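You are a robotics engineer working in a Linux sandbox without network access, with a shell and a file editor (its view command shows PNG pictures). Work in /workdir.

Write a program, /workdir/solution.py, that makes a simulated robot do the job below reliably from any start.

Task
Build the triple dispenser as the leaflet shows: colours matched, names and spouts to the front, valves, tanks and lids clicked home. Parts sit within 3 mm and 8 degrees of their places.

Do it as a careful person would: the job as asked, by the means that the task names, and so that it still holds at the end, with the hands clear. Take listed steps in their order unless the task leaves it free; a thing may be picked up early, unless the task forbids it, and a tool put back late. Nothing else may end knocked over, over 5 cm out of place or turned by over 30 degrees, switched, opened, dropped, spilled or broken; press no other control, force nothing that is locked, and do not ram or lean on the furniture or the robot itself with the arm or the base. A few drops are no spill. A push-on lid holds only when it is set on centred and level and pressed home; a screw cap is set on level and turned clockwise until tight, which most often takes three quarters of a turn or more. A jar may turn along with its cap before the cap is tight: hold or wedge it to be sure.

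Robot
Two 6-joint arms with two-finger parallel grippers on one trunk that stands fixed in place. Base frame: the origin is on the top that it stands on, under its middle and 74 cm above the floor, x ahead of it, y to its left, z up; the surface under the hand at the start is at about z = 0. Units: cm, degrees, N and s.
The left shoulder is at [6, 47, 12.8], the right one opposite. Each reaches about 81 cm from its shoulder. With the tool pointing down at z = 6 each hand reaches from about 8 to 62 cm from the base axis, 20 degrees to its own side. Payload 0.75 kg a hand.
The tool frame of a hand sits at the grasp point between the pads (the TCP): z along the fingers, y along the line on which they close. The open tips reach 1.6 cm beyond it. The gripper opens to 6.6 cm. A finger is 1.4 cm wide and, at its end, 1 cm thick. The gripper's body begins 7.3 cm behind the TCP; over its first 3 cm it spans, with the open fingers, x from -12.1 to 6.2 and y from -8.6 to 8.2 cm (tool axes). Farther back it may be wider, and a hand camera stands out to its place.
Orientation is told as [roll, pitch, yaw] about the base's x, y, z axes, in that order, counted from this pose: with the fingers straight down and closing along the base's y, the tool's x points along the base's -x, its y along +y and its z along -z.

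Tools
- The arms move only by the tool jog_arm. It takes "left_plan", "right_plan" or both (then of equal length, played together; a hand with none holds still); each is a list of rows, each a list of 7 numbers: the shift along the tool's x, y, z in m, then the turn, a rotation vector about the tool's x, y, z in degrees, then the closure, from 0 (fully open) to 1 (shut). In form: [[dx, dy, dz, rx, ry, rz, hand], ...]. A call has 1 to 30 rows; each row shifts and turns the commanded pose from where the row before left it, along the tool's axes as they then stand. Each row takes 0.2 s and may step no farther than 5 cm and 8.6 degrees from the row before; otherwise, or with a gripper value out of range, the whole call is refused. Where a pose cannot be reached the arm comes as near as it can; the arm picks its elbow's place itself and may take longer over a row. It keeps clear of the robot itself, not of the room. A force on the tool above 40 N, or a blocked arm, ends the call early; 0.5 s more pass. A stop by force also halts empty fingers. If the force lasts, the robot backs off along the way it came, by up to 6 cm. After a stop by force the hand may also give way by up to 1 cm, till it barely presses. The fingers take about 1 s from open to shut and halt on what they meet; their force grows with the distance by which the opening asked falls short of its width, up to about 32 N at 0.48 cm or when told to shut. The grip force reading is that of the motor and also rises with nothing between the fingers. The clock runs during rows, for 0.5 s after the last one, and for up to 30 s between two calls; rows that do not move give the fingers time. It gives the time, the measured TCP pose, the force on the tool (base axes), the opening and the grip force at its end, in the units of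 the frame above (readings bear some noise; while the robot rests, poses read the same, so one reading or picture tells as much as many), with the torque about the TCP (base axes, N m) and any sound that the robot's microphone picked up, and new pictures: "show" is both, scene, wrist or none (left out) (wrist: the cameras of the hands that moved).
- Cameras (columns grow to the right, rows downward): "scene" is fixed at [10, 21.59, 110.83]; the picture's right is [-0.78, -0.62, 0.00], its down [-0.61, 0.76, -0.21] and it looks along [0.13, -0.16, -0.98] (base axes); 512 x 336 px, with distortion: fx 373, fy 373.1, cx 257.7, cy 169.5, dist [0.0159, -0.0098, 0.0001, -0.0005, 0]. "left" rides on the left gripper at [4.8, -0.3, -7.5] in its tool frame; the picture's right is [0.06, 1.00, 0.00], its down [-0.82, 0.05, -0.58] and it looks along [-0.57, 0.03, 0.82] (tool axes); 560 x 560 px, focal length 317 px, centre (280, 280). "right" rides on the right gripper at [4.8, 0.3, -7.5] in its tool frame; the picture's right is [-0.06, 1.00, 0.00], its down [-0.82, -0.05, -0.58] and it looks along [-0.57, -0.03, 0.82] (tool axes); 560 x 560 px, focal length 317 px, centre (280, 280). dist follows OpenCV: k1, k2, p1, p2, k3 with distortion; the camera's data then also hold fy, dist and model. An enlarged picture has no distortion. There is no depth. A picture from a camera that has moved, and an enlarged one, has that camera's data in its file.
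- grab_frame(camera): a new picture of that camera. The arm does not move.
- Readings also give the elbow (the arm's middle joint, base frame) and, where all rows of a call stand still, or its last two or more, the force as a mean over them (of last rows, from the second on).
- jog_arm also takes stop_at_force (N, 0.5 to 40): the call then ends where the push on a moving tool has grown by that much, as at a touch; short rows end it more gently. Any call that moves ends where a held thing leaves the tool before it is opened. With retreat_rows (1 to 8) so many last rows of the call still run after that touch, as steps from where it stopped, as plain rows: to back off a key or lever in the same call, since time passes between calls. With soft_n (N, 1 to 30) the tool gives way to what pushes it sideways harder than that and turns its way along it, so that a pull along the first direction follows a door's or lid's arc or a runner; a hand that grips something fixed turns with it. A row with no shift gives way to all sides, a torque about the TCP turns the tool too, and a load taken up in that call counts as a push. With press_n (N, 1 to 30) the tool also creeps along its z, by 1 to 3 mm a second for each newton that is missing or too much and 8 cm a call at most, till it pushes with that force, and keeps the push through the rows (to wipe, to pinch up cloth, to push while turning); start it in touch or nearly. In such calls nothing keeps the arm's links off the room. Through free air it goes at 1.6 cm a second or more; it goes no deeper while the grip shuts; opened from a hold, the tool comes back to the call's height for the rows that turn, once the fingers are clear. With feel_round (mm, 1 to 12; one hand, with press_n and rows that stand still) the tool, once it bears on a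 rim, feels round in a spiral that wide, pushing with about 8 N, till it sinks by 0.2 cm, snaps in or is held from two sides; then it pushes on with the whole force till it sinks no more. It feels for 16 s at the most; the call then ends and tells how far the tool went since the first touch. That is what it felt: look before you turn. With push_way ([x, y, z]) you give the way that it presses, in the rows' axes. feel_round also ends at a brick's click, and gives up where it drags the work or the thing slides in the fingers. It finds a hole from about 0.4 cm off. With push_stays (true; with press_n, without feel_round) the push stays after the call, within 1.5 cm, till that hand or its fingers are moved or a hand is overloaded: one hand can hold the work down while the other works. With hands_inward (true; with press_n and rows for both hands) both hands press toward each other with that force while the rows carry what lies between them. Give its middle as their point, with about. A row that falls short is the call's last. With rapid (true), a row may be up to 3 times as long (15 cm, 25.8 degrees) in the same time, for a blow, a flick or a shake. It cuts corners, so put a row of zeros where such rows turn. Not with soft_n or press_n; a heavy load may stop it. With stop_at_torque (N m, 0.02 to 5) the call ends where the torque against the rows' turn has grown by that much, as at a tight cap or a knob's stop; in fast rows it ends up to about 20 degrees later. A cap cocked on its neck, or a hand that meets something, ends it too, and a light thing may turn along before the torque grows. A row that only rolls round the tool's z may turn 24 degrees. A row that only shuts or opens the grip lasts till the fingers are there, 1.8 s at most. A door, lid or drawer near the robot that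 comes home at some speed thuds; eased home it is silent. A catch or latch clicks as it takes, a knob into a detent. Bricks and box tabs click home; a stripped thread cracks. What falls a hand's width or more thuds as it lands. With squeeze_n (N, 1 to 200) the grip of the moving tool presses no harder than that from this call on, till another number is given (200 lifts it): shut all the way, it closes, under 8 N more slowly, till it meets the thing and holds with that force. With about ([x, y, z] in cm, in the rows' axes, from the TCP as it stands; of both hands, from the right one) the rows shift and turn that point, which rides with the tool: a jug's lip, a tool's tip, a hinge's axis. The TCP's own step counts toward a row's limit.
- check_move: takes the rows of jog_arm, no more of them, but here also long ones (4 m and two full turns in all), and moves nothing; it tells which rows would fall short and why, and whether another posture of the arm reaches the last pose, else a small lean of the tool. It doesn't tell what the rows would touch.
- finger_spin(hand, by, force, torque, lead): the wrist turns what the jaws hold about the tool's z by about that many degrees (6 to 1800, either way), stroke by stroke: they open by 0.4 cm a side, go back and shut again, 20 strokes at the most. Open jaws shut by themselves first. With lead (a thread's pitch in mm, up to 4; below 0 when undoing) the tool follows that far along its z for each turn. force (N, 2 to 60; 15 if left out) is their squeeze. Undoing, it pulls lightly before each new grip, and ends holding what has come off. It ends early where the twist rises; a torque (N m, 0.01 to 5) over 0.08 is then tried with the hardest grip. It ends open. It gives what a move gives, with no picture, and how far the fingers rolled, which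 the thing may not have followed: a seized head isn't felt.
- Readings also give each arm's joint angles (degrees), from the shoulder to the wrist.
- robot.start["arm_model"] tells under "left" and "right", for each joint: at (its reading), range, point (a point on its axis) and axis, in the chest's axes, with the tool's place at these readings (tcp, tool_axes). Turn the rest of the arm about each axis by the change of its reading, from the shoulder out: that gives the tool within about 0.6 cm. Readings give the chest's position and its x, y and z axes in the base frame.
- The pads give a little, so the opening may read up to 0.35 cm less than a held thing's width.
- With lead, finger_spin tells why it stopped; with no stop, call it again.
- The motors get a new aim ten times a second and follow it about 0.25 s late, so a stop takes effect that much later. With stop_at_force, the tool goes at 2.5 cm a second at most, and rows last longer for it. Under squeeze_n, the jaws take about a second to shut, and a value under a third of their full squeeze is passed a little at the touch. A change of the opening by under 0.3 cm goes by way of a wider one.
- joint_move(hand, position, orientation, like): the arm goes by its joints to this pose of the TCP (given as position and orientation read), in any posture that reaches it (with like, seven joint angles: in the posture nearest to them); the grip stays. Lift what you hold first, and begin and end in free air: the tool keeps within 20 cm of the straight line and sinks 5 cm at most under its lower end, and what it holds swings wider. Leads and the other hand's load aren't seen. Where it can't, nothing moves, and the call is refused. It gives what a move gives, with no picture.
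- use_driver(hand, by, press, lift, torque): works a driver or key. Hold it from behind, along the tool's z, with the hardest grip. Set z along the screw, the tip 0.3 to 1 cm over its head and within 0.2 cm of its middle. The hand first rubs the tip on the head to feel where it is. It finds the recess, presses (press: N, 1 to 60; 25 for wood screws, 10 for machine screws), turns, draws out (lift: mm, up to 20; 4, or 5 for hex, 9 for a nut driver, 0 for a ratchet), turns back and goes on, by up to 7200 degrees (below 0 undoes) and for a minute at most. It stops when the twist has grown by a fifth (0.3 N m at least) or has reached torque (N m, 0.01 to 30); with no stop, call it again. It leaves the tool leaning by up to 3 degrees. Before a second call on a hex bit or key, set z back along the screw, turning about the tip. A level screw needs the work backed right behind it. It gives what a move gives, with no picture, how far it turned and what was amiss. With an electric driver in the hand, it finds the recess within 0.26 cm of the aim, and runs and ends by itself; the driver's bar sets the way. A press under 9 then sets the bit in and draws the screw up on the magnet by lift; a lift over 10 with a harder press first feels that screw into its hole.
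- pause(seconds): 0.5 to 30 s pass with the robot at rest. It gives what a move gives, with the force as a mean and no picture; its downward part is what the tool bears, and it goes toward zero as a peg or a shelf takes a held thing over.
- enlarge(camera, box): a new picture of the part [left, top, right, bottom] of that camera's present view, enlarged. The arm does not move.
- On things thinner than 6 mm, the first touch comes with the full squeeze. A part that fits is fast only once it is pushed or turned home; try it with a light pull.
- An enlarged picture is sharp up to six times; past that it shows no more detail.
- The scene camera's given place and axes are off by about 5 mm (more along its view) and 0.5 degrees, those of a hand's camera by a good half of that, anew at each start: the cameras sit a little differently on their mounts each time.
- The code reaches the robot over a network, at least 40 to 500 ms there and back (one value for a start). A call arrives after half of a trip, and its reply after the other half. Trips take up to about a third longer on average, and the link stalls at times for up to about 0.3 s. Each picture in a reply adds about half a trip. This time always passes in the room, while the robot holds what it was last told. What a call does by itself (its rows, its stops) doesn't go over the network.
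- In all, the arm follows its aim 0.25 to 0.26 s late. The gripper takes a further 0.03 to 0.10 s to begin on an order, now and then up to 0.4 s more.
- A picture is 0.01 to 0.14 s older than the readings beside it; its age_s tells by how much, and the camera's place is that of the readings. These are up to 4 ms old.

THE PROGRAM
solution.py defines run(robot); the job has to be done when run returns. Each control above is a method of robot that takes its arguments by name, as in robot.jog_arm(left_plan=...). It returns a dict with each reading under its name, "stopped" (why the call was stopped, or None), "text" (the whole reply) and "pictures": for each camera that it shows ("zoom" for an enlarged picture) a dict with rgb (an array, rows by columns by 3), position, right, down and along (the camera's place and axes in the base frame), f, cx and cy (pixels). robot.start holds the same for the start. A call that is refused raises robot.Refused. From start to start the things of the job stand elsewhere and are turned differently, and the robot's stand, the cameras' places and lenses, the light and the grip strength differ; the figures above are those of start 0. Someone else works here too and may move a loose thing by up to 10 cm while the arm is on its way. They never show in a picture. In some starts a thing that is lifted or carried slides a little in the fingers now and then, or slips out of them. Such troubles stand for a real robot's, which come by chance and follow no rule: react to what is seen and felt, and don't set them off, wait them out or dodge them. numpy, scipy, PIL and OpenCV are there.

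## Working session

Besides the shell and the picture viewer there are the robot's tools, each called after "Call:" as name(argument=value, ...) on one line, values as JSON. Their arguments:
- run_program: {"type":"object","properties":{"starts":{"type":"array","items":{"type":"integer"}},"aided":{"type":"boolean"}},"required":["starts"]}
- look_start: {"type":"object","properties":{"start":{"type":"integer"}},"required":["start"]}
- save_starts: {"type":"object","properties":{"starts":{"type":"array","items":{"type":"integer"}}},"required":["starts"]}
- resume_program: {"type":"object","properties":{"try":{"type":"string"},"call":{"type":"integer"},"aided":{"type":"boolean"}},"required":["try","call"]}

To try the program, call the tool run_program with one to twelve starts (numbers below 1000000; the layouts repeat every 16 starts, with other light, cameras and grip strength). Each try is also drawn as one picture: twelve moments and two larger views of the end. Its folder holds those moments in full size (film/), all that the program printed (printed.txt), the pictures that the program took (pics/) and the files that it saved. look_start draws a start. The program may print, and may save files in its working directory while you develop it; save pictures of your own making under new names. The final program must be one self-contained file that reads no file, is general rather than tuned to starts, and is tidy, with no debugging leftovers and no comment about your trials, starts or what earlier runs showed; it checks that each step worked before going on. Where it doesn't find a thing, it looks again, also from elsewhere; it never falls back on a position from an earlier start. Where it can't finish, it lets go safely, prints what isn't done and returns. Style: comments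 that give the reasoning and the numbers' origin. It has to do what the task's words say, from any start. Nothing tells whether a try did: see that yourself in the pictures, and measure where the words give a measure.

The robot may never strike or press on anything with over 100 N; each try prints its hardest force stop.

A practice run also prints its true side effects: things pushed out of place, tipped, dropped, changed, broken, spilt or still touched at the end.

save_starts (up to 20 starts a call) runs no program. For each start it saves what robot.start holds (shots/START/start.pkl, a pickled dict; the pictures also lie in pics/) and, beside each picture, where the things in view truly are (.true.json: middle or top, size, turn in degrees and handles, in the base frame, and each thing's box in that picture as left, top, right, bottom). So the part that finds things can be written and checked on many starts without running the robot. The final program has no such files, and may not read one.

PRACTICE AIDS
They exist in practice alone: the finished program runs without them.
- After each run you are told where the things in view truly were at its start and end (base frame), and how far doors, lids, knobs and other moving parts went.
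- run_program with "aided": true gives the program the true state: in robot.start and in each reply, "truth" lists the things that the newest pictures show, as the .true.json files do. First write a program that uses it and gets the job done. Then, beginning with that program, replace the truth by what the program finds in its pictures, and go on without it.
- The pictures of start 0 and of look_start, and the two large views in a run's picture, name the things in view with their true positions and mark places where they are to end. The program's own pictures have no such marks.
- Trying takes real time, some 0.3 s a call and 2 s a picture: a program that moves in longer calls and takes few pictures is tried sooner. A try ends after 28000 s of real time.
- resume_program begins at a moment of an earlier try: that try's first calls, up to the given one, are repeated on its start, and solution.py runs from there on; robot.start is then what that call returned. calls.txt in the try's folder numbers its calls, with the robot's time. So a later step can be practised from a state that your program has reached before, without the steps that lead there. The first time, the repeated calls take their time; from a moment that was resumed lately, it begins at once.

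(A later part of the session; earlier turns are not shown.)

```bash
cd /workdir; cat src/70_scene.py; cat build.py mk.sh
```

```text
# ---------------------------------------------------------------------------
# The workbench: what is where, and moving and looking among it.
# ---------------------------------------------------------------------------

STEPS = ("plate", "valve", "seal", "tank", "strainer", "lid")    # the leaflet's steps 2 to 7
PLAIN = {"seal": "black", "strainer": "white"}                   # these fit any column
MIRROR = {"left": 1, "right": -1}
FAINT = 15                                                       # a chance patch of colour can have this much evidence
LEANS = (0, -20, 20, -35, 35)                                    # a hand's tilts for looking at things from the side


class Bench:
    def __init__(self, robot):
        self.calibration, self.ear = Calibration(), Ear()
        self.arms = {side: Arm(robot, side, self.calibration, self.ear) for side in SHOULDERS}
        self.eyes = {side: Eye(arm) for side, arm in self.arms.items()}
        self.surroundings = [Thing("robot", None, np.eye(4), robot_solids())]
        self.columns = {}       # colour -> y in the dispenser's axes
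        self.fitted = []        # parts on the dispenser, in its axes
        self.sightings = []     # all that ever looked like a part on the table
        self.loose = []         # those of them that are believed, the surest first
        self.held = None        # the part in a hand, in the tool's axes
        self.upset = False      # whether anything has fallen; from then on, a new sighting is suspect
        self.parked = set()
        self.guarded = {}

    def dispenser(self, parts, base=True):
        """The base with these fitted parts, as a list of one thing or none."""
        solids = base_solids(self.columns) if base and self.columns else []
        solids += [Solid(apply(part.pose, s.corners), s.colour, s.hole) for part in parts for s in part.solids]
        return [Thing("dispenser", None, self.calibration.base(), solids)] if solids else []

    def fixed(self):
        return self.surroundings + self.dispenser(self.fitted)

    def things(self, but=None):
        return self.fixed() + [part for part in self.loose if part is not but]

    def room(self, but=None, more=()):
        return Room(self.things(but) + list(more), self.guard)

    def guard(self, side, pose):
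        """Close to an arm's foot the robot is asked whether the hand may go there,
        and best with 0.7 cm to spare, since the aim runs ahead of the hand."""
        towards = (SHOULDERS[side] - pose[:3, 3]) * (1, 1, 0)
        points = apply(pose, hand_points(6.6))
        if norm(points[points[:, 2] < 12, :2] - SHOULDERS[side][:2], axis=1).min(initial=np.inf) > 14:
            return 0.0
        key = side, np.round(pose, 1).tobytes()
        if key not in self.guarded:
            self.guarded[key] = next((cost for spare, cost in ((0.7, 0.0), (0, 3.0))
                                      if self.arms[side].may_go(shift(*spare * towards / norm(towards)) @ pose)), np.inf)
        return self.guarded[key]

    def travel(self, side, goal):
        """Brings a hand to a pose by a clear way, with the other hand out of it."""
        for other in set(SHOULDERS) - {side} - self.parked:
            self.park(other)
        self.parked.discard(side)
        self.cross(side, goal)

    def park(self, side):
        self.cross(side, tool_at(27, 47 * MIRROR[side], 23))
        self.parked.add(side)

    def cross(self, side, goal):
        arm = self.arms[side]
        points = hand_points(round(arm.opening, 1))
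        if self.held:
            points = np.r_[points, apply(self.held.pose, self.held.corners[::3])]
        path = find_path(self.room(), side, arm.pose(), goal, points)
        if path is None:
            raise Trouble("there is no clear way")
        arm.follow([q - self.calibration.offsets(side) for q in path])

    def look_at(self, point, distance, sides, yaws=range(0, 360, 30), tilts=(0, -15, -30), dislike=lambda camera: 0.0):
        """Takes a picture with a point in the part of it that the fingers leave
        free, from the nearest vantage that suits. Gives the eye, or None."""
        room, best = self.room(), (np.inf, None, None)
        for side, yaw, tilt in itertools.product(sides, yaws, tilts):
            arm = self.arms[side]
            ray = self.eyes[side].view.rays(np.array([280.0, 115.0]))
            pose = tool_at(0, 0, 0, yaw, tilt)
            pose[:3, 3] = point - apply(pose @ arm.mount(), ray / norm(ray) * distance)
            q = inverse(pose, side)
            cost = posture_cost(q) + dislike(pose @ arm.mount())
            if cost < best[0]:
                cost += np.abs(q - arm.q).max() / 150 + (side in self.parked)
                gap, lowest = room.clearance(q, side, hand_points(6.6))
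                if cost < best[0] and gap > 2 and lowest > 4:
                    best = cost, side, pose
        _, side, pose = best
        if side:
            self.travel(side, pose)
            self.eyes[side].look()
        return self.eyes.get(side)

    def calibrate(self, eye, least=80, view=None):
        """Fits the dispenser in the eye's picture, and so learns where the hand
        truly is. Parts that have play in their places only hide other things."""
        fast = [part for part in self.fitted if SEATS[part.kind].clicks]
        slack = self.dispenser([part for part in self.fitted if part not in fast], base=False)
        others = eye.scene(self.loose + slack) + eye.fingers() + eye.carried(self.held)
        expect = eye.expectation(np.eye(4), True)
        fit = eye.fit(self.dispenser(fast)[0].solids, expect, MODEL_ERROR, others, view)
        good = fit.support > 0.55 and fit.hits >= least
        if good:
            self.calibration.update(expect, fit, MODEL_ERROR)
        return good

    def find_dispenser(self):
        for side, x, y in (("left", 26, 11), ("left", 32, 2), ("left", 32, 24), ("right", 28, -12), ("left", 20, 18)):
            self.travel(side, tool_at(x, y, 26))
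            eye = self.eyes[side]
            eye.look()
            score, pose, order = eye.find_dispenser()
            if score > 1.7:
                self.calibration.state[Calibration.BASE] = *pose[:3, 3], heading(pose)
                self.columns = dict(zip(order, (PITCH, 0.0, -PITCH)))
                if self.calibrate(eye, 200):
                    return eye
                self.columns = {}
        raise Trouble("the dispenser's base is not to be seen")

    def find_leaflet(self, eye):
        """It stands behind the dispenser and is about as tall as the hands are high."""
        poses = self.calibration.base() @ np.array([
            shift(x, y) @ turn(z=yaw) for yaw in range(-12, 13, 2) for x in np.arange(8, 32, 0.5) for y in range(-16, 17)])
        scores = eye.leaflet_scores(poses)
        middle = apply(self.calibration.base(), (20, 0, 0))
        for distance in (40, 46):
            eye = self.look_at(middle, distance, [eye.arm.side], yaws=(-30, 0, 30), tilts=(-30, -40),
                               dislike=lambda camera: abs(camera[1, 3] - middle[1]) / 5) or eye
            scores += eye.leaflet_scores(poses)
            if scores.max() > 12:
                self.surroundings.append(Thing("leaflet", None, poses[scores.argmax()], leaflet_solids()))
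                return

    def calibrate_arm(self, side):
        """Three views with the wrist turned differently tell the joints' offsets apart."""
        middle, good = apply(self.calibration.base(), (-4, 0, 2)), 0
        for yaw, distance in ((20, 28), (80, 24), (-40, 23), (50, 30), (-10, 26), (110, 28)):
            yaws = [-MIRROR[side] * (yaw + change) for change in (0, 15, 30)]
            eye = good < 3 and self.look_at(middle, distance, [side], yaws)
            good += bool(eye and self.calibrate(eye))
        if not good:
            raise Trouble(f"the {side} camera does not make out the base")

    def survey(self, side):
        """Looks over one side of the table in overlapping strips, and yields the eye after each."""
        eye, middle = self.eyes[side], self.calibration.state[1] + 11 * MIRROR[side]
        outer = 40 * MIRROR[side]
        for x, y, z, tilt in ((18, middle, 28, 0), (29, middle, 28, 0), (36, middle, 25, -16),
                              (42, outer, 27, -12), (32, outer, 30, 0), (20, outer * 0.85, 30, 0)):
            options = (tool_at(x, y + MIRROR[side] * more, z, 0, tilt) for more in range(0, 30, 3))
            pose = next((pose for pose in options if posture_cost(inverse(pose, side)) < 1.6), None)
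            if pose is not None:
                self.travel(side, pose)
                eye.look()
                yield eye

    def notice(self, eye):
        """Adds the parts in the eye's picture to the sightings."""
        for seen in eye.spot(self.fixed() + [part for part in self.loose if part.fallen]):
            part = next((part for part in self.sightings
                         if str(part) == str(seen) and norm(part.middle() - seen.middle()) < 2 and not part.fallen), None)
            if part is None:
                self.sightings.append(seen)
                part, seen.suspect = seen, self.upset
            else:
                if seen.evidence > min(part.evidence, 25):
                    part.shift_to(seen.pose)
                part.evidence = max(part.evidence, seen.evidence + 0.3 * min(part.evidence, seen.evidence))
            if not (part.front_known or part.suspect) and seen.evidence > FAINT:
                eye.read_front(part, self.things(but=part))
        self.believe()

    def examine(self, part, near):
        """Finds out from two to six sides whether a part is near a point, and how it lies."""
        def dislike(camera):
            way = camera[:3, 3] - near
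            hidden = room.distance(near + np.outer(np.linspace(0.25, 1, 8), way)) < 1
            slant = angle_between(way, -part.pose[:3, 0]) / 10 if len(shots) > 3 else 0 if shots else angle_between(way, (0, 0, 1)) / 15
            return slant + 5 * hidden + sum(max(0, 55 - angle_between(way, shot.camera[:3, 3] - near)) / 10 for shot in shots)

        # Suspect sightings hereabouts are likely this very part, seen amiss.
        self.sightings = [other for other in self.sightings
                          if other is not part and not (other.suspect and norm((other.middle() - near)[:2]) < 4)]
        self.believe()
        # A part that the hand has laid down most likely still points that way.
        room, shots, axis = self.room(), [], 0.8 * part.pose[:3, 2] if part.fallen else np.array([0, 0, 0.01])
        known = self.fixed() + [other for other in self.loose if not other.suspect]
        for count in range(1, 7):
            eye = self.look_at(near, 22, SHOULDERS, tilts=LEANS, dislike=dislike)
            if not eye:
                return False
            self.calibrate(eye, 150)
            shots.append(Shot(eye.zoom(near, 7), eye.arm.camera(), eye.scene(known) + eye.fingers(0.3), part.colour))
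            if count not in (1, 3):
                score, part.resting, part.pose, lead = find_pose(shots, part, near, axis)
                if score < (0.45 if count < 4 else 0.57):
                    return False
                if count > 3 and (lead > 1 or part.kind == "seal"):
                    break
        part.suspect, part.fallen, part.evidence = False, not (part.resting and part.pose[2, 2] > 0.98), 500
        part.front_known = lead > 1 or part.kind not in GRASP_YAWS
        part.shift_to(shift(z=-part.lowest(part.pose) * part.resting) @ part.pose)
        self.sightings.append(part)
        self.believe()
        return True

    def believe(self):
        """Keeps the surest sighting in each place. A faint one counts only for a part that is still missing."""
        self.loose = []
        for part in sorted(self.sightings, key=lambda part: -part.evidence):
            wanted = (3 if part.kind in PLAIN else 1) - sum(str(other) == str(part) for other in self.fitted)
            missing = wanted > sum(str(other) == str(part) for other in self.loose)
            apart = all(norm((part.middle() - other.middle())[:2]) > 2.5 for other in self.loose)
            if apart and (missing or (wanted and part.evidence > FAINT + 5)):
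                self.loose.append(part)

    def forget(self, part):
        """Drops a part from the table, with all else that was seen in its place."""
        self.sightings = [other for other in self.sightings
                          if other is not part and (other in self.loose or norm((other.middle() - part.middle())[:2]) > 2.5)]
        self.believe()
import glob,sys
# usage: build.py [dev script] : src/*.py (without 9x files when a dev script is given) -> solution.py
files=sorted(glob.glob('/workdir/src/*.py'))
if len(sys.argv)>1: files=[f for f in files if not f.split('/')[-1].startswith('99')]+sys.argv[1:]
open('/workdir/solution.py','w').write(''.join(open(f).read() for f in files))
compile(open('/workdir/solution.py').read(),'solution.py','exec')
#!/bin/bash
# mk.sh [dev files]: dev build + offline smoke check
cd /workdir; cat dev/full.py "$@" > dev/x.py; python3 build.py dev/x.py || exit 1
mkdir -p /tmp/mock; cd /tmp/mock; python3 - <<'P'
import pickle,runpy,glob
st=pickle.load(open(sorted(glob.glob('/workdir/shots/*/start.pkl'))[0],'rb'))
class R:
    start=st
    class Refused(Exception): pass
    def __getattr__(s,n): return lambda **k: dict(st,stopped=None,text='')
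runpy.run_path('/workdir/solution.py')['run'](R())
P
```

```bash
cd /workdir; cat src/55_fallen.py; cat dev/full.py dev/inj.py; ls runs | tail -14
```

```text
# ---------------------------------------------------------------------------
# Parts that have fallen may lie any way up and on top of anything. Their
# poses are found from several pictures together.
# ---------------------------------------------------------------------------

# The turns in which each kind comes to rest on a table, its heading aside.
RESTING = {"plate": ((0, 0, 0), (0, 90, 0), (90, 0, 0)), "valve": ((0, 0, 0), (0, 90, 0)), "strainer": ((0, 0, 0), (0, 73, 0), (0, 180, 0))}
RESTING = collections.defaultdict(lambda: ((0, 0, 0), (0, 90, 0)), RESTING)


@functools.cache
def whole_solids(kind, colour):
    """What is fitted to find a part. A strainer has little colour, so each of its faces is set off by its shade."""
    if kind != "strainer":
        return part_solids(kind, colour)[:1]
    faces = [((2.35, 1.8), (2.35, 2.9)), ((1.85, 0.02), (2.1, 0.8), (2.1, 1.8)), ((2.3, 2.9), (2.3, 3.0)),
             ((1.89, 3.0), (1.89, 3.02)), ((1.85, 0), (1.85, 0.02))]
    return [Solid(lathe(*rings), f"shade {k}") for k, rings in enumerate(faces)]


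@functools.cache
def attitudes(kind, resting):
    """Rotations about 20 degrees apart that give all of a kind's outlines, or those of it at rest on a table."""
    spins = np.arange(0, {"plate": 180, "valve": 90}.get(kind, 1), 18)
    if resting:
        return [turn(z=yaw) @ turn(*rest) for rest in RESTING[kind] for yaw in (range(0, 360, 18) if sum(rest) % 180 else spins)]
    k = np.arange(100)
    leans, bearings = np.degrees(np.arccos(0.99 - k / 50)), 137.5 * k     # a spiral that covers a sphere evenly
    return [turn(z=bearing) @ turn(y=lean) @ turn(z=spin) for lean, bearing in zip(leans, bearings)
            for spin in spins if lean < 90 or kind == "strainer"]


class Shot:
    """An enlarged picture, kept with the camera's pose and the known things in it. `votes` is a
    coarse copy: 1 where it shows the colour sought, -1 where not, 0 where a known thing has that colour."""

    def __init__(self, view, camera, others, colour):
        self.view, self.camera, self.coarse = view, camera, view.shrunk(8)
        which, depth = self.coarse.cast(others, np.argwhere(np.ones(self.coarse.size[::-1]))[:, ::-1].astype(float))
        self.others, self.depth = [others[k] for k in set(which) - {-1}], depth.reshape(self.coarse.size[::-1])
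        self.votes = patches(self.coarse, colour, others)

    def see(self, solids, pose):
        return [(solid, inv(self.camera) @ pose) for solid in solids]

    def vote(self, points):
        """The votes for these points being part of it; none for those that are hidden."""
        seen = apply(inv(self.camera), points)
        pixels = self.coarse.pixels(seen)
        columns, rows = np.moveaxis(np.round(pixels).astype(int).clip(0, self.coarse.size - 1), -1, 0)
        return self.votes[rows, columns] * (self.depth[rows, columns] > seen[..., 2] - 0.5) * self.coarse.inside(pixels, 0)

    def match(self, solids, pose, middle):
        """Slides an outline by up to 5 pixels to where it fits best. Gives how well, from -1 to 1, and the pose there."""
        shape, seen = self.coarse.mask(self.see(solids, pose)).astype(np.float32), apply(inv(self.camera) @ pose, middle)
        pattern = shape - 0.8 * (cv2.dilate(shape, np.ones((5, 5))) - shape)
        votes = cv2.copyMakeBorder(self.votes * (self.depth > seen[2] - 1), *[5] * 4, cv2.BORDER_CONSTANT)
        _, score, _, place = cv2.minMaxLoc(cv2.matchTemplate(votes, pattern, cv2.TM_CCORR))
        return score / (np.abs(pattern).sum() + 1), shift(*self.camera[:3, :2] @ np.subtract(place, 5) * seen[2] / self.coarse.f) @ pose

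    def show(self, part, pose, points, facing=None):
        """The colours at those of these points of a part that nothing hides, or None if that is under half of them."""
        seen = apply(inv(self.camera) @ pose, points)
        pixels, way = self.view.pixels(seen), self.camera[:3, 3] - apply(pose, points[0])
        depth = self.view.cast(self.see(part.solids[:1], pose) + self.others, pixels)[1]
        pixels = pixels[self.view.inside(pixels) & (depth > seen[:, 2] - 0.3)]
        slanting = facing is not None and angle_between(pose[:3, :3] @ facing, way) > (58 if part.kind == "lid" else 70)
        return None if slanting or len(pixels) < len(points) / 2 else self.view.sample(pixels[:, None])[:, 0]


def patches(view, colour, others):
    """1 where a view shows a colour, -1 where not, and 0 where one of these (solid, pose) would."""
    like = likeness(view.image, "pale" if colour == "white" else colour)
    shows = like > 0.3
    if colour == "black":
        # The base is nearly as dark as a seal, and so is a coloured part in the shade.
        bare = view.mask([(solid, pose) for solid, pose in others if not solid.colour])
        bare &= ~view.mask([(solid, pose) for solid, pose in others if solid.colour])
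        shows = (like > 0.55 + 0.4 * bare) & (np.max([likeness(view.image, other) for other in COLOURS], 0) < 0.45)
    alike = [(solid, pose) for solid, pose in others if solid.colour == colour or (solid.pale and colour == "white")]
    unknown = ~view.mask(alike, grow=1)
    return np.where(binary_fill_holes(shows & unknown), 1, -1.0 * unknown).astype(np.float32)


def find_middle(shots, part, near):
    """The place near a point that most pictures vote for."""
    steps = np.arange(-5, 5.1, 0.4)
    grid = np.stack(np.meshgrid(steps, steps, steps, indexing="ij"), -1) + near
    votes = sum(shot.vote(grid) for shot in shots) * (grid[..., 2] > 0) - len(shots) * (grid[..., 2] <= 0)
    return grid.reshape(-1, 3)[gaussian_filter(votes, np.ptp(part.corners, axis=0).mean() / 2, mode="nearest").argmax()]


def find_outline(shots, part, near):
    """Fits a part's outline to all the pictures. Gives a score (near 1 for a clear fit), whether it rests on the table,
    its pose, and its pose in each picture. These differ, as each camera's own place is in doubt by about 2 mm."""
    solids = whole_solids(part.kind, part.colour)
    corners = np.concatenate([solid.corners for solid in solids])
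    middle = np.array([0, 0, corners[:, 2].max() / 2])

    def merge(poses):
        """The last of these poses, moved to where the rays from the cameras through all of them meet."""
        rays = [apply(pose, middle) - shot.camera[:3, 3] for shot, pose in zip(shots, poses)]
        across = [np.eye(3) - np.outer(ray, ray) / (ray @ ray) for ray in rays]
        point = np.linalg.solve(sum(across), sum(a @ shot.camera[:3, 3] for a, shot in zip(across, shots)))
        return shift(*point - apply(poses[-1], middle)) @ poses[-1]

    def slide(pose):
        scores, poses = zip(*(shot.match(solids, pose, middle) for shot in shots))
        return np.mean(scores), list(poses)

    def refine(poses, resting):
        pose, fits = merge(poses), []
        for doubt, reaches in ((1, (12, 7, 4)), (0.3, (4, 3))):
            # Turns are about its middle, in the robot's axes. Only they are handed on from picture to picture.
            carry = adjoint(inv(pose) @ shift(*apply(pose, middle)))
            cov = spread(0, 0, 0, *np.multiply((1, 1, 10) if resting else (10, 10, 10), doubt))
            for k, shot in enumerate(shots):
                start = shift(*apply(poses[k], middle) - apply(pose, middle)) @ pose
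                cov = block_diag(spread(0.25, 0.25, 0.25), cov[3:, 3:] + spread(0.3, 0.3, 0.3))
                fits.append(Fit(shot.view, solids, inv(shot.camera) @ start, carry @ cov @ carry.T, shot.others, reaches, step=9))
                pose = poses[k] = shot.camera @ fits[-1].pose
                cov = np.linalg.solve(carry, np.linalg.solve(carry, fits[-1].cov).T)
        pose = merge(poses)
        support, lowest = sum(fit.hits for fit in fits) / (sum(fit.seen for fit in fits) + 1), apply(pose, corners)[:, 2].min()
        # A fit that is free to turn always gains a little, so rest on the table gets a start.
        resting = resting and lowest < 0.6
        return (support + slide(pose)[0]) / 2 + 0.05 * resting + 0.3 * min(lowest + 0.4, 0), resting, pose, poses

    start, results = shift(*find_middle(shots, part, near)), []
    for resting in (True, False):
        tries = sorted((slide(start @ attitude @ shift(*-middle)) for attitude in attitudes(part.kind, resting)), key=lambda t: -t[0])
        results += [refine(slide(merge(poses))[1], resting) for _, poses in tries[:22 if resting and part.kind == "strainer" else 4]]
    return max(results, key=lambda t: t[0])


def disc(radius, z):
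    return np.concatenate([lathe((r, z), n=16) for r in np.linspace(0.2, 1, 5) * radius])


def marks(shot, part, pose):
    """How well a picture agrees with a pose in what the outline does not tell: each mark counts up to 1 for or against."""
    def share(points, test, middle, facing=None):
        colours = shot.show(part, pose, np.array(points), facing)
        return 0.0 if colours is None else float(np.clip(test(colours) / middle - 1, -1, 1))

    def uneven(colours):
        return np.ptp(np.percentile(np.log(colours.mean(1) + 0.05), (10, 90))) / 2.5

    def lettered(colours):
        # White letters lift the colour's weakest channel well above that of the bare face.
        return (colours.min(1) > 1.5 * np.percentile(colours.min(1), 20) + 0.03).mean()

    if part.kind in ("lid", "strainer"):
        # The hollow end is shaded unevenly, the closed one is not.
        top, radius, sign = (3.0, 1.4, 1) if part.kind == "strainer" else (2.4, 2.1, -1)
        return sign * (share(disc(radius, top), uneven, 0.05, (0, 0, 1)) - share(disc(radius, 0), uneven, 0.05, (0, 0, -1)))
    if part.kind == "tank":
        # An opaque band runs round it from 0.3 to 2.1 cm up.
        bearing = np.arctan2(*apply(inv(pose), shot.camera[:3, 3])[1::-1]) + np.linspace(-0.7, 0.7, 12)
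        foot, top = (shot.show(part, pose, np.array([(2.4 * np.cos(a), 2.4 * np.sin(a), z + up) for a in bearing for up in (0, 0.4, 0.8)]))
                     for z in (0.8, 6.4))
        depth = [np.median(np.ptp(colours, axis=1) / colours.mean(1)) for colours in (foot, top) if colours is not None]
        return float(np.clip(np.log(depth[0] / depth[1]) / 0.2, -1, 1)) if len(depth) == 2 else 0.0
    if part.kind == "plate":
        # The letters stand above the middle, clear of the slot's rim.
        def face(x, low, high):
            return share([(x, y, z) for y in np.linspace(-1.6, 1.6, 50) for z in np.linspace(low, high, 6)], lettered, 0.07, (x, 0, 0))

        return face(-0.7, 1.1, 1.9) - face(0.7, 1.1, 1.9) + face(-0.7, 1.5, 1.9) - face(-0.7, 0.5, 0.9)
    if part.kind == "valve":
        def grey(colours):
            return (likeness(colours, part.colour) < 0.2).mean()

        # The stub and the push bar hide the faces behind them. The spout mirrors light and dark in streaks.
        bar = [(-2.3, y, z) for y in np.linspace(-1.2, 1.2, 12) for z in (2.4, 2.65, 2.9)]
        spout = [(x, y, 1.4) for x in np.linspace(-4.5, -2.9, 14) for y in (-0.25, 0, 0.25)]
        return (share(disc(0.6, 3.6), grey, 0.4, (0, 0, 1)) - share(disc(0.6, 0), grey, 0.4, (0, 0, -1)) + share(bar, grey, 0.3, (-1, 0, 0))
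                - share(np.multiply(bar, (-1, 1, 1)), grey, 0.3, (1, 0, 0)) + 0.5 * share(spout, lambda c: uneven(c) * grey(c), 0.15))
    return 0.0


def find_pose(shots, part, near, axis):
    """Gives a score, whether the part rests on the table, its pose, and by how much its marks lead those of
    any other pose. Its axis is expected along `axis`, whose length weighs like that many marks."""
    score, resting, pose, poses = find_outline(shots, part, near)
    middle = shift(z=3.6 / 2 if part.kind == "valve" else part.corners[:, 2].max() / 2)
    twins = [middle @ turn(x=flip) @ turn(z=spin) @ inv(middle)
             for flip in (0, 180) for spin in range(0, 360, {"plate": 180, "valve": 90}.get(part.kind, 360))]
    # Nothing reaches into the table.
    scores = np.array([sum(marks(shot, part, seen @ twin) for shot, seen in zip(shots, poses)) + (pose @ twin)[:3, 2] @ axis
                       - 9 * (part.lowest(pose @ twin) < -1) for twin in twins])
    return score, resting, pose @ twins[scores.argmax()], scores.max() - np.sort(scores)[-2]


# ---- development logging ----
import time, traceback
np.set_printoptions(precision=2, suppress=True, linewidth=190, floatmode='fixed')
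DETAIL=open('detail.txt','w')
import builtins
def log(*a): builtins.print(*a,file=DETAIL,flush=True)
class S: clock=0; n=0; ctx=None; quiet=0; calls=0; reply={}; truth=[]; note=[]
def bgr(view): return np.clip(view.image[:,:,::-1]*160,0,255).astype(np.uint8).copy()
def overlay(view,fit):
    im=bgr(view)
    for s in fit.solids:
        Q=apply(fit.pose,s.corners)
        if Q[:,2].min()>.3 and s.colour: cv2.polylines(im,[(cv2.convexHull(view.pixels(Q).astype(np.float32))*16).astype(np.int32)],True,(0,0,255),1,cv2.LINE_AA,4)
    for t,ok in zip(fit.targets,fit.on_edge): cv2.circle(im,tuple(int(round(a)) for a in t),1,(0,255,255) if ok else (255,0,255),-1)
    return im
def wrapm(cls,name):
    def deco(f):
        old=getattr(cls,name); setattr(cls,name,lambda self,*a,**k: f(old,self,*a,**k))
    return deco
FITS=[]
@wrapm(Fit,'__init__')
def _(old,self,*a,**k): old(self,*a,**k); FITS.append(self); del FITS[:-40]
def show(tag,f):
    S.n+=1; cv2.imwrite('o%03d.jpg'%S.n,overlay(f.view,f),[1,80]); log('      fit',S.n,tag,'c%d'%S.calls,f.seen,'%.2f'%f.support,f.change,np.sqrt(np.diag(f.cov))[:3])
T0=time.time(); CAP=62
class Proxy:
    def __init__(s,r): s.r=r; s.start=r.start; s.Refused=r.Refused
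    def __getattr__(s,n):
        def call(**k):
            if time.time()-T0>CAP*60: raise TimeoutError('cap')
            r=getattr(s.r,n)(**k); S.calls+=1; S.truth=r.get('truth') or S.truth
            if 'clock' in r: S.clock=r['clock']; S.reply=r
            if r.get('heard'): log('   HEARD',r['heard'],'c%d'%S.calls); S.note.append(r['heard'])
            if n=='jog_arm' and (r['stopped'] or 'out of reach' in r['text']): log('   TEXT c%d'%S.calls,r['stopped'],re.findall('out of reach.*',r['text']))
            return r
        return call
@wrapm(Arm,'approach')
def _(old,self,goal,point,*a):
    S.ctx=goal,point; log('  approach',a,'from',-self.error(goal,point)); old(self,goal,point,*a)
@wrapm(Arm,'lower')
def _(old,self,goal,point,*a):
    S.ctx=goal,point; log('  lower',np.round(a,2),'from',-self.error(goal,point),'drag %.1f'%self.drag); r=old(self,goal,point,*a)
    if not r: log('  blocked')
    return r
@wrapm(Arm,'nudge')
def _(old,self,step):
    old(self,step); F=S.reply.get(self.side+'_mean force') or [0]
    log('    c%d'%(S.calls),-self.error(*S.ctx),'F',np.round(F,1),'step',step[:5])
@wrapm(Arm,'press')
def _(old,self,p,d,most):
    log('  press',most); r=old(self,p,d,most); log('  pressed',r)
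    if 'stuck' in d.__code__.co_freevars: S.note.append('wedge%d'%r)
    return r
@wrapm(Arm,'tap')
def _(old,self,goal,p,d,depths):
    log('  tap'); S.tap=1; S.ctx=goal,p; old(self,goal,p,d,depths); S.tap=0
@wrapm(Arm,'send')
def _(old,self,rows,**k):
    old(self,rows,**k)
    if getattr(S,'tap',0) and len(rows)>4: log('    push c%d'%S.calls,-self.error(*S.ctx)); S.note.append('.')
@wrapm(Hands,'seated')
def _(old,self,eye,part):
    r=old(self,eye,part)
    show('seated %s %.2f'%(part.kind,r),FITS[-1])
    if r>.7 and not (SEATS[part.kind].clicks and r<2): S.lines[-1]+=' seat=%.1f'%r
    return r
@wrapm(View,'coverage')
def _(old,self,*a): r=old(self,*a); log('      coverage %.2f'%r); return r
@wrapm(Bench,'calibrate')
def _(old,self,*a): r=old(self,*a); show('base %s'%r,FITS[-1]); return r
@wrapm(Hands,'measure')
def _(old,self,eye,part,d):
    try: old(self,eye,part,d)
    finally: show('table',FITS[-1])
@wrapm(Hands,'measure_held')
def _(old,self,eye,*a,**k):
    p=self.held.pose; del FITS[:]; r=old(self,eye,*a,**k); FITS and show('held',FITS[0])
    if len(FITS)>1: show('sought',max(FITS[1:],key=lambda f:f.hits*f.support)); S.note.append('sought')
    log('      held moved',untwist(inv(pinch(self.held.kind))@self.held.pose@inv(p)@pinch(self.held.kind)),'w',eye.arm.opening,r); return r
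@wrapm(Hands,'sight')
def _(old,self,eye,*a):
    if not a: S.note.append('try')
    old(self,eye,*a)
@wrapm(Job,'look_round')
def _(old,self):
    old(self); print('base',self.calibration.state[:4],'n',len(self.loose),'least',round(self.loose[-1].evidence),'fronts?',sum(not p.front_known for p in self.loose),'t',S.clock)
    log('white',[e.white for e in self.eyes.values()],'leaflet',[t.pose[:2,3] for t in self.surroundings[1:]])
    for p in self.sightings: log(p,p.pose[:3,3],round(heading(p.pose)),round(p.evidence),p.front_known,p in self.loose)
@wrapm(Hands,'press_top')
def _(old,self,part,d): log(' = press_top',part,'c%d'%S.calls); S.note.append('TOP'+part.kind[0]); return old(self,part,d)
@wrapm(Hands,'press_below')
def _(old,self,part): log(' = press_below',part,'c%d'%S.calls); S.note.append('PINCH'+part.kind[0]); old(self,part)
@wrapm(Hands,'reach_over')
def _(old,self,*a): r=old(self,*a); log('  over',r[0].side,r[1],r[0].q); return r
@wrapm(Job,'secure')
def _(old,self):
    S.note=[]; u=self.unheard; old(self)
    if S.note: S.lines[-1]+=' | '+' '.join(S.note)+(' OWED' if self.doubts else '')+(' UNHEARD' if u!=self.unheard else ''); log('SECURED',S.lines[-1])
@wrapm(Hands,'shove')
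def _(old,self,part,move):
    log('\n== shove',part,part.middle(),move.side,move.tilt,(move.goal-part.pose)[:3,3],'c%d'%S.calls); S.lines.append('SHOVE'); old(self,part,move)
S.lines=[]
def near_truth(part,p):
    c=[t for t in S.truth if part.kind in t['name']]
    t=min(c,key=lambda t:norm(np.subtract(t['centre'],p)),default=None)
    return t and (t['centre'],t.get('tilt'))
SHOTS=[]
@wrapm(Shot,'__init__')
def _(old,self,*a): old(self,*a); SHOTS.append(self)
@wrapm(Bench,'examine')
def _(old,self,part,near):
    del SHOTS[:]; log(' = examine',part,near,'c%d'%S.calls); r=old(self,part,near)
    mid=apply(part.pose,(0,0,part.corners[:,2].max()/2)); tilt=angle_between(part.pose[:3,2],(0,0,1))
    log('   examined',r,len(SHOTS),'middle',mid,'tilt %.0f'%tilt,'resting',part.resting,'fallen',part.fallen,'front',part.front_known,'truth',near_truth(part,mid))
    S.lines.append('X%.0f%s'%(tilt,'' if part.resting else '^') if r else 'X-')
    ims=[]
    for sh in SHOTS:
        im=bgr(sh.view)
        for s in part.solids:
            Q=apply(inv(sh.camera)@part.pose,s.corners)
            cv2.polylines(im,[(cv2.convexHull(sh.view.pixels(Q).astype(np.float32))*16).astype(np.int32)],True,(0,0,255),1,cv2.LINE_AA,4)
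        ims.append(cv2.resize(im,(380,380),interpolation=cv2.INTER_AREA))
    if ims: pickle.dump((part.kind,part.colour,near,near_truth(part,mid),[(cv2.imencode('.jpg',(sh.view.image*100).clip(0,255).astype(np.uint8),[1,97])[1],sh.view.f,sh.view.centre,sh.camera,[((s.corners,s.colour,s.hole,s.pale),p) for s,p in sh.others]) for sh in SHOTS]),open('x%04d.pkl'%S.calls,'wb'))
    if ims: cv2.imwrite('x%04d.jpg'%S.calls,np.hstack(ims),[1,80])
    return r
_fp=find_pose
def find_pose(*a):
    r=_fp(*a); log('      find_pose score %.2f resting %s lead %.1f'%(r[0],r[1],r[3])); return r
@wrapm(Job,'carry')
def _(old,self,part,move,column=None):
    S.note=[]; t0=S.clock; log('\n==',part,part.pose[:2,3],move.side,'tilt',move.tilt,'cost %.1f'%move.cost,'->',column or move.goal[:2,3],'t%.0f c%d'%(S.clock,S.calls),inverse(move.goal@move.grasp,move.side))
    try: old(self,part,move,column)
    except Trouble as e: log('TROUBLE',e,S.note); S.lines.append('!%s c%d %s'%(part.kind[:3],S.calls,' '.join(n for n in S.note if n not in ('try','sought')))); raise
    n=S.note.count('try')
    line='%s %s%d%s %s'%((part.colour[0]+'.' if part.kind not in PLAIN else '')+part.kind[:3],move.side[0],move.tilt,' x%d'%n if n>1 else '' if column else ' relay',' '.join(n for n in S.note if n not in ('try','sought')))
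    S.lines.append(line.strip()); log('DONE',line)
import pickle,sys,types
sys.modules['sol']=types.ModuleType('sol')
for _c in (Job,Ear,Arm,Eye,View,Thing,Solid,Calibration): _c.__module__='sol'; setattr(sys.modules['sol'],_c.__name__,_c)
class Pk(pickle.Pickler):
    def persistent_id(s,o): return 'robot' if isinstance(o,Proxy) else 'img' if isinstance(o,np.ndarray) and o.ndim==3 and o.shape[0]>300 else None
class Un(pickle.Unpickler):
    def persistent_load(s,k): return s.robot if k=='robot' else np.ones((560,560,3),np.float32)
@wrapm(Job,'advance')
def _(old,self,kind):
    if len(self.open_columns(kind))==3:
        with open('state_%s.pkl'%kind,'wb') as f: Pk(f).dump((self,S.calls))
        log('SNAPSHOT',kind,S.calls)
    old(self,kind)
import builtins
def print(*a,**k):
    t=' '.join(map(str,a))
    if t.startswith(('Trying again','Going on','Trying another')): log('PRINT',t); S.lines+=[] if 'held thing' in t or 'stopped in row' in t else ['<%s>'%t.split(': ',1)[1][:40].replace('the ','')]
    else: builtins.print(t,**k)
def run(robot):
    resumed=robot.start.get('clock')!=0
    if resumed:
        u=Un(open(open('/workdir/resume.txt').read().strip(),'rb')); u.robot=Proxy(robot); job,S.calls=u.load(); job.look_round=lambda:None
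    else: job=Job(Proxy(robot))
    try:
        try: job.build()
        except (Trouble, robot.Refused) as trouble: print(f"Giving up: {trouble}.")
        job.finish()
    except Exception as e:
        log(traceback.format_exc()); print('CRASH',repr(e)[:200])
    log('LINES','; '.join(S.lines)); print('; '.join(l for l in S.lines if not re.fullmatch(r'[a-z.]+ [lr]-?\d+( x2| relay)?( snap)?( \| TOP.[ .]*snap \.)?',l))); print('owed',job.clicks_owed(),'cpu %.0f'%time.process_time())

# ---- drop injection ----
import random
P_DROP=.09
class I: rnd=None; mode=None; job=None; done=set(); n=0; k=0
@wrapm(Job,'carry')
def _(old,self,part,move,column=None):
    I.job=self; I.rnd=random.Random(int(abs(part.pose[0,3]*1e4))); I.mode=None
    key=(part.kind,column)
    if column and key not in I.done and I.rnd.random()<P_DROP*dict(tank=5,valve=2).get(part.kind,1):
        I.done.add(key); I.mode=I.rnd.choice(['travel']); I.k=I.rnd.randrange(0,5)
    old(self,part,move,column)
@wrapm(Arm,'send')
def _(old,self,rows,**k):
    if I.mode and I.job.held and rows:
        names=[f.name for f in traceback.extract_stack()]
        hit=I.mode=='travel' and 'cross' in names or I.mode=='rise' and 'rise' in names
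        if I.mode=='nudge' and 'nudge' in names: I.k-=1; hit=I.k<0
        if hit:
            n=len(rows); a=I.rnd.randrange(1,max(2,n-3)) if I.mode!='nudge' else 0
            part=I.job.held; wide=max(0,1-(self.opening+1.2)/6.6)
            rows=[list(r) for r in rows[:a+3]]+self.still(1); rows=[list(r) for r in rows]
            for r in rows[a:]: r[6]=wide
            old(self,rows); old(self,self.still(2))
            log('   INJECT',I.mode,a,n,self.pose()[:3,3],'c%d'%S.calls); S.note.append('DROP:%s'%I.mode); I.mode=None
            self.command=self.q+self.sag; self.way=np.zeros(6)
            raise Trouble('the held thing left the tool')
    old(self,rows,**k)
051_start166
051_start167
052_start168
052_start169
052_start170
052_start171
052_start172
052_start173
052_start174
052_start175
052_start176
052_start177
052_start178
052_start179
```

```bash
cd /workdir/runs; grep -n -E "INJECT|examined|TROUBLE|PRINT|^== |find_pose" 052_start170/detail.txt | tail -32 | cut -c1-220; echo; grep -n -E "INJECT|examined|TROUBLE|PRINT|^== " 052_start179/detail.txt | tail -24 | cut -c1-220; ls 052_start170 | grep -E "^x" ; ls 052_start179 | grep -E "^x"
```

```text
686:== orange tank [59.16 -2.47] right tilt -48 cost 11.1 -> [16.50  6.46] t1196 c645 [80.53 35.64 75.70 -0.47 67.49 20.70]
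688:TROUBLE the orange tank is not where it was []
689:PRINT Trying again: the orange tank is not where it was.
693:      find_pose score 0.84 resting False lead 4.0
696:      find_pose score 0.84 resting False lead 8.0
697:   examined True 4 middle [56.41 -2.53  4.64] tilt 137 resting False fallen True front True truth ([56.9, -1.7, 4.5], 137)
699:== orange tank [59.15 -2.47] right tilt -48 cost 11.1 -> [16.50  6.46] t1243 c664 [80.52 35.66 75.67 -0.47 67.52 20.70]
701:TROUBLE the orange tank is not where it was []
702:PRINT Trying again: the orange tank is not where it was.
706:      find_pose score 0.81 resting False lead 4.0
709:      find_pose score 0.82 resting False lead 8.0
710:   examined True 4 middle [56.42 -2.54  4.63] tilt 137 resting False fallen True front True truth ([56.9, -1.7, 4.5], 137)
712:== orange tank [59.16 -2.47] right tilt -48 cost 11.1 -> [16.50  6.46] t1290 c683 [80.52 35.67 75.65 -0.46 67.55 20.69]
714:TROUBLE the orange tank is not where it was []
715:PRINT Trying again: the orange tank is not where it was.
719:      find_pose score 0.78 resting False lead 4.0
722:      find_pose score 0.80 resting False lead 8.0
723:   examined True 4 middle [56.41 -2.54  4.64] tilt 137 resting False fallen True front True truth ([56.9, -1.7, 4.5], 137)
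725:== orange tank [59.15 -2.48] right tilt -48 cost 11.1 -> [16.50  6.46] t1336 c702 [80.52 35.68 75.64 -0.46 67.56 20.69]
727:TROUBLE the orange tank is not where it was []
728:PRINT Trying again: the orange tank is not where it was.
732:      find_pose score 0.79 resting False lead 4.0
735:      find_pose score 0.81 resting False lead 8.0
736:   examined True 4 middle [56.42 -2.54  4.62] tilt 137 resting False fallen True front True truth ([56.9, -1.7, 4.5], 137)
738:== orange tank [59.16 -2.48] right tilt -48 cost 11.1 -> [16.50  6.46] t1383 c721 [80.53 35.66 75.67 -0.47 67.52 20.70]
740:TROUBLE the orange tank is not where it was []
741:PRINT Trying again: the orange tank is not where it was.
745:      find_pose score 0.78 resting False lead 4.0
748:      find_pose score 0.80 resting False lead 8.0
749:   examined True 4 middle [56.42 -2.54  4.64] tilt 137 resting False fallen True front True truth ([56.9, -1.7, 4.5], 137)
751:== orange tank [59.16 -2.48] right tilt -48 cost 11.1 -> [16.50  6.46] t1429 c740 [80.52 35.66 75.66 -0.46 67.53 20.70]
753:TROUBLE the orange tank is not where it was []

137:== green plate [ 51.76 -10.18] right tilt -8 cost 6.9 -> [17.50 -4.50] t258 c135 [  71.61   27.15   91.10    7.50   66.07 -124.28]
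152:TROUBLE the right arm ended early: stopped in row 14 (right hand): the held thing left the tool; the commanded pose is now the measured one ['thud']
153:PRINT Trying again: the right arm ended early: stopped in row 14 (right hand): the held thing left the tool; the commanded pose is now the measured one.
165:   examined True 6 middle [58.27 -4.50  1.21] tilt 0 resting True fallen False front False truth ([57.7, -4.1, 1.2], 0)
167:== green plate [58.10 -4.48] right tilt -32 cost 9.2 -> [17.50 -4.50] t384 c179 [  63.58   37.84   77.94   24.38   86.07 -135.47]
193:== green plate [17.42 -4.42] left tilt 0 cost 0.0 -> green t432 c203 [-59.73  22.35  97.62   0.00  60.03  30.66]
231:== orange valve [37.99 40.82] left tilt 0 cost 0.1 -> orange t485 c242 [-56.00  44.76  53.47   0.00  81.77 -55.66]
244:   INJECT travel 16 20 [36.88  1.34  8.83] c257
250:PRINT Trying again: the orange valve does not sit in its place.
256:   examined False 2 middle [35.96  3.07  2.77] tilt 90 resting True fallen False front True truth ([53.7, 11.6, 2.3], 90)
264:   examined True 4 middle [55.34 11.67  2.32] tilt 90 resting True fallen True front True truth ([53.7, 11.6, 2.3], 90)
266:== strainer [47.23 17.85] left tilt 0 cost 4.0 -> [13.00 16.50] t567 c284 [-77.07   3.56 125.05   0.00  51.39   0.00]
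294:PRINT Trying again: no hand can bring the orange valve to its place.
303:   examined True 4 middle [55.38 11.66  2.32] tilt 89 resting True fallen True front True truth ([53.7, 11.6, 2.3], 90)
304:PRINT Trying again: no hand can bring the orange valve to its place.
313:   examined True 4 middle [55.38 11.64  2.32] tilt 89 resting True fallen True front True truth ([53.7, 11.6, 2.3], 90)
314:PRINT Trying again: no hand can bring the orange valve to its place.
323:   examined True 4 middle [55.37 11.64  2.32] tilt 89 resting True fallen True front True truth ([53.7, 11.6, 2.3], 90)
324:PRINT Trying again: no hand can bring the orange valve to its place.
333:   examined True 4 middle [55.38 11.66  2.32] tilt 90 resting True fallen True front True truth ([53.7, 11.6, 2.3], 90)
334:PRINT Trying again: no hand can bring the orange valve to its place.
343:   examined True 4 middle [55.38 11.65  2.32] tilt 89 resting True fallen True front True truth ([53.7, 11.6, 2.3], 90)
344:PRINT Trying again: no hand can bring the orange valve to its place.
353:   examined True 4 middle [55.37 11.65  2.32] tilt 89 resting True fallen True front True truth ([53.7, 11.6, 2.3], 90)
x0377.jpg
x0377.pkl
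x0400.jpg
x0400.pkl
x0440.jpg
x0440.pkl
x0477.jpg
x0477.pkl
x0520.jpg
x0520.pkl
x0629.jpg
x0629.pkl
x0645.jpg
x0645.pkl
x0664.jpg
x0664.pkl
x0683.jpg
x0683.pkl
x0702.jpg
x0702.pkl
x0721.jpg
x0721.pkl
x0740.jpg
x0740.pkl
x0175.jpg
x0175.pkl
x0270.jpg
x0270.pkl
x0284.jpg
x0284.pkl
x0322.jpg
x0322.pkl
x0336.jpg
x0336.pkl
x0350.jpg
x0350.pkl
x0364.jpg
x0364.pkl
x0378.jpg
x0378.pkl
x0392.jpg
x0392.pkl
```

```bash
cd /workdir; cat tt.py; cat src/20_models.py
```

```text
import sys,random
exec(open('/workdir/solution.py').read())
rnd=random.Random(int(sys.argv[1]))
cols=dict(zip(COLOURS,(PITCH,0,-PITCH)))
fixed=[Thing("robot",None,np.eye(4),robot_solids()),Thing('d',None,shift(34,8,0),base_solids(cols)),Thing('l',None,shift(54,8,0),leaflet_solids())]
for k in range(8):
    while True:
        p=np.array([rnd.uniform(16,45),rnd.uniform(-35,45),0])
        if Room(fixed,None).distance(p[None]+(0,0,.3),2.5)>3: break
    fixed.append(Thing(rnd.choice(STEPS[1:]),'blue',shift(*p)))
room=Room(fixed,lambda s,p:0.)
cases=[('plate',(0,90,0)),('plate',(0,-90,0)),('plate',(90,0,0)),('plate',(0,180,0)),('valve',(0,90,0)),('valve',(90,0,0)),('valve',(0,142,0)),('valve',(142,0,0)),('valve',(0,-145,0)),('seal',(0,90,0)),('tank',(0,90,0)),('tank',(0,180,0)),('strainer',(0,73,0)),('strainer',(0,180,0)),('lid',(0,90,0)),('lid',(0,180,0))]
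for kind,r in cases:
    if len(sys.argv)>2 and kind not in sys.argv[2:]: continue
    part=Thing(kind,PLAIN.get(kind,'green'),np.eye(4))
    while True:
        part.pose=shift(rnd.uniform(16,45),rnd.uniform(-30,40))@turn(z=rnd.uniform(0,360))@turn(*r); part.pose[2,3]=-part.lowest(part.pose)
        if room.distance(apply(part.pose,part.corners))>1.5: break
    part.fallen=True; out=[]; t0=time.time(); p0=part.middle()
    for k in range(6):
        m=best_tumble(room,part)
        if not m.side: out.append('STUCK'); break
        tl=lambda T:angle_between(T[:3,2],(0,0,-1))
        out.append('%s c%.1f hand %.0f>%.0f part>%.0f(x%.1f)'%(m.side[0],m.cost,tl(part.pose@m.grasp),tl(m.goal@m.grasp),angle_between(m.goal[:3,2],(0,0,1)),m.goal[2,0]))
        up=m.goal[2,:3]
        rest=[(0,0,1),(0,0,-1)]
        if kind=='plate': rest+=[(1,0,0),(-1,0,0),(0,1,0),(0,-1,0)]
        elif kind=='valve': rest=[(0,0,1),(-1,0,0),(0,1,0),(0,-1,0)]+[turn(*a)[2,:3] for a in ((0,142,0),(0,-145,0),(142,0,0),(-142,0,0))]
        else:
            h=up[:2]/(norm(up[:2])+1e-9); a=np.radians(73 if kind=='strainer' else 90); rest.append((*h*np.sin(a),np.cos(a)))
        b=min(rest,key=lambda b:angle_between(b,up))
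        part.pose=m.goal@frame(rotation=swing(np.array(b,float),up)); part.pose[2,3]-=part.lowest(part.pose)
        if part.pose[2,2]>.99 or (kind=='seal' and part.pose[2,2]<-.99): break
    print(kind,r,np.round(p0[:2]),' | '.join(out),'%.0fs'%(time.time()-t0),flush=True)


# ---------------------------------------------------------------------------
# Shapes. Every thing is a list of convex solids, so that its outline in a
# picture is the hull of the projected corners.
# ---------------------------------------------------------------------------

class Solid:
    """A convex solid. `colour` names what sets its outline off from the
    background (None: it only hides other things). A `hole` is an opening in a
    face of that colour. A `pale` solid looks white in places."""

    def __init__(self, corners, colour=None, hole=False, pale=False):
        self.corners, self.colour, self.hole, self.pale = np.asarray(corners, float), colour, hole, pale
        self.planes = np.unique(np.round(ConvexHull(self.corners).equations, 5), axis=0)


def box(xs, ys, zs, radius=0.0):
    """The corners of a box between these bounds, its edges rounded by `radius`."""
    bounds = np.array([xs, ys, zs], float)
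    middle, half = bounds.mean(1), np.ptp(bounds, axis=1) / 2
    signs = np.array(list(itertools.product((-1, 1), repeat=3)))
    ways = np.r_[np.eye(3), (1 - np.eye(3)) / 2 ** 0.5] if radius else np.zeros((1, 3))
    return np.concatenate([middle + signs * (half - radius + radius * way) for way in ways])


def lathe(*rings, n=40):
    """The corners of a round body with these (radius, height) rings."""
    a = np.arange(n) * 2 * np.pi / n
    return np.concatenate([np.c_[r * np.cos(a), r * np.sin(a), np.full(n, z)] for r, z in rings])


def both(half):
    return -half, half


# The dispenser's own axes start on the table under the middle valve socket,
# with x to its back and y to its left. Its sizes come from close pictures.
COLOURS = ("blue", "green", "orange")
PITCH = 8.5        # from column to column
FLOOR = 0.6        # height of the floor of a name plate's slot
DECK = 2.8         # height of the floor of a valve's socket
SLOT_X = -9.2      # the row of slots lies this far before the sockets
SLOT_RIM, SOCKET_RIM = 0.8, 0.6      # the rims' heights


def socket(x, y, z, inner, height, colour):
    """A rim round an opening of these half sizes: 0.3 thick, with a chamfer of 0.12 inside."""
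    a, b = inner
    section = (0, 0), (0, height - 0.12), (0.12, height), (0.3, height), (0.3, 0)
    bars = [[(s * (a + out), end, up) for out, up in section for end in both(b + 0.3)] for s in (-1, 1)]
    bars += [[(end, s * (b + out), up) for out, up in section for end in both(a + 0.3)] for s in (-1, 1)]
    return [Solid(np.add(bar, (x, y, z)), colour) for bar in bars]


def base_solids(columns):
    solids = [Solid(box(both(2.9), both(12.5), (0, DECK - 0.02))), Solid(box((-10.8, 2.9), both(12.5), (0, FLOOR - 0.02))),
              Solid(box((-7.6, -2.9), both(12), (0, FLOOR)), pale=True)]     # the steel drip tray
    for colour, y in columns.items():
        solids += socket(0, y, DECK, (2.35, 2.35), SOCKET_RIM, colour)
        solids += socket(SLOT_X, y, FLOOR, (0.75, 2.75), SLOT_RIM, colour)
    return solids


# A part's axes start in the middle of its underside, its front towards -x.
@functools.cache
def part_solids(kind, colour):
    if kind == "plate":
        return [Solid(box(both(0.7), both(2.7), (0, 2.4), 0.15), colour)]
    if kind == "valve":
        return [Solid(box(both(2.3), both(2.3), (0, 3.6), 0.2), colour),
                Solid(lathe((0.7, 3.6), (0.7, 5.08), (0.58, 5.2), n=20), "white"),
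                Solid(box((-2.9, -2.3), both(1.5), (2.0, 3.3))),
                Solid(box((-4.9, -2.3), both(0.35), (0.5, 1.9)))]
    if kind == "seal":
        return [Solid(lathe((1.3, 0), (1.3, 0.9)), "black")]
    if kind == "tank":
        return [Solid(lathe((2.4, 0), (2.4, 8.0)), colour)]
    if kind == "strainer":
        return [Solid(lathe((2.35, 2.89), (2.24, 3.0)), "white"),
                Solid(lathe((1.89, 3.0), (1.89, 3.01)), "white", hole=True),
                Solid(lathe((2.34, 1.8), (2.34, 2.87))),
                Solid(lathe((1.85, 0), (2.1, 0.8), (2.1, 1.8)))]
    return [Solid(lathe((2.7, 0), (2.7, 2.25), (2.55, 2.4)), colour)]


def finger_solids(opening, margin=0.0):
    """Both fingers in the tool's axes, each a wedge with a bulge at its root.
    A section is (half width, inner face, outer face, z); the wedge's last
    3 cm are exact enough to tell where a hand camera sits."""
    wedge = [(0.515, 0.12, 0.315, 2.06), (1.34, 0.25, 1.5, -1.5)]
    shank = [(1.34, 0.25, 1.5, -1.5), (2.2, 0.35, 2.5, -4.3), (2.1, 0.6, 2.9, -7.0)]
    bulge = [(2.1, 0.3, 2.1, -3.0), (3.0, 0.4, 2.7, -3.9), (3.1, 0.4, 3.0, -4.7), (2.6, 0.5, 3.0, -5.6)]
    solids = []
    for sections, colour in ((wedge, "black"), (shank, None), (bulge, None)):
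        corners = np.array([(s * (x + margin), opening / 2 + y, z + margin)
                            for x, inner, outer, z in sections
                            for y in (inner - margin, outer + margin) for s in (-1, 1)])
        solids += [Solid(corners * (1, side, 1), colour) for side in (-1, 1)]
    return solids


def leaflet_solids():
    """An A3 sheet folded like a tent, with its axes in the middle of its lower edge."""
    return [Solid([(x, y, z) for x, z in ((0, 0), (15.2, 26.3), (16, 0)) for y in both(21)], pale=True)]


def robot_solids():
    """The camera pole and the arms' feet."""
    solids = [Solid(lathe((6, 0), (6, 4), (3.5, 8), (3.5, 50), n=12))]
    for y in both(47):
        solids += [Solid(lathe(*rings, n=12) + (6, y, 0)) for rings in (((11.5, 0), (11.5, 1.5)), ((8, 0), (7, 18)))]
    return solids


class Thing:
    """A part or a piece of the surroundings, and where it is."""

    def __init__(self, kind, colour, pose, solids=None):
        self.kind, self.colour, self.pose = kind, colour, pose
        self.solids = solids or part_solids(kind, colour)
        self.corners = np.concatenate([solid.corners for solid in self.solids])
        self.front_known = kind not in ("plate", "valve")
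        self.evidence = 0.0                       # how surely it was seen
        self.failures = collections.Counter()     # of each (hand, tilt) that it was taken with
        self.relays = 0
        self.suspect = False                      # it may have fallen over, and has to be examined
        self.fallen = False                       # it does not stand upright on the table
        self.resting = True                       # it lies on nothing but the table
        self.column = None                        # where it is fitted

    def __str__(self):
        return f"{self.colour} {self.kind}" if self.colour in COLOURS else self.kind

    def middle(self):
        corners = self.solids[0].corners
        return apply(self.pose, (corners.min(0) + corners.max(0)) / 2)

    def standing(self):
        return not (self.fallen or self.suspect)

    def lowest(self, pose):
        return apply(pose, self.corners)[:, 2].min()

    def shift_to(self, pose):
        """Takes on a better pose. Unless it has fallen, it stays upright and with its front the way that it was known."""
        step = {"plate": 180, "valve": 90}.get(self.kind)
        change = (heading(pose) - heading(self.pose) + step / 2) % step - step / 2 if step else 0
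        self.pose = pose if self.fallen else shift(*pose[:3, 3]) @ turn(z=heading(self.pose) + change)
```

View /workdir/runs/052_start170/x0645.jpg

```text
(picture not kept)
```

View /workdir/runs/052_start179/x0284.jpg

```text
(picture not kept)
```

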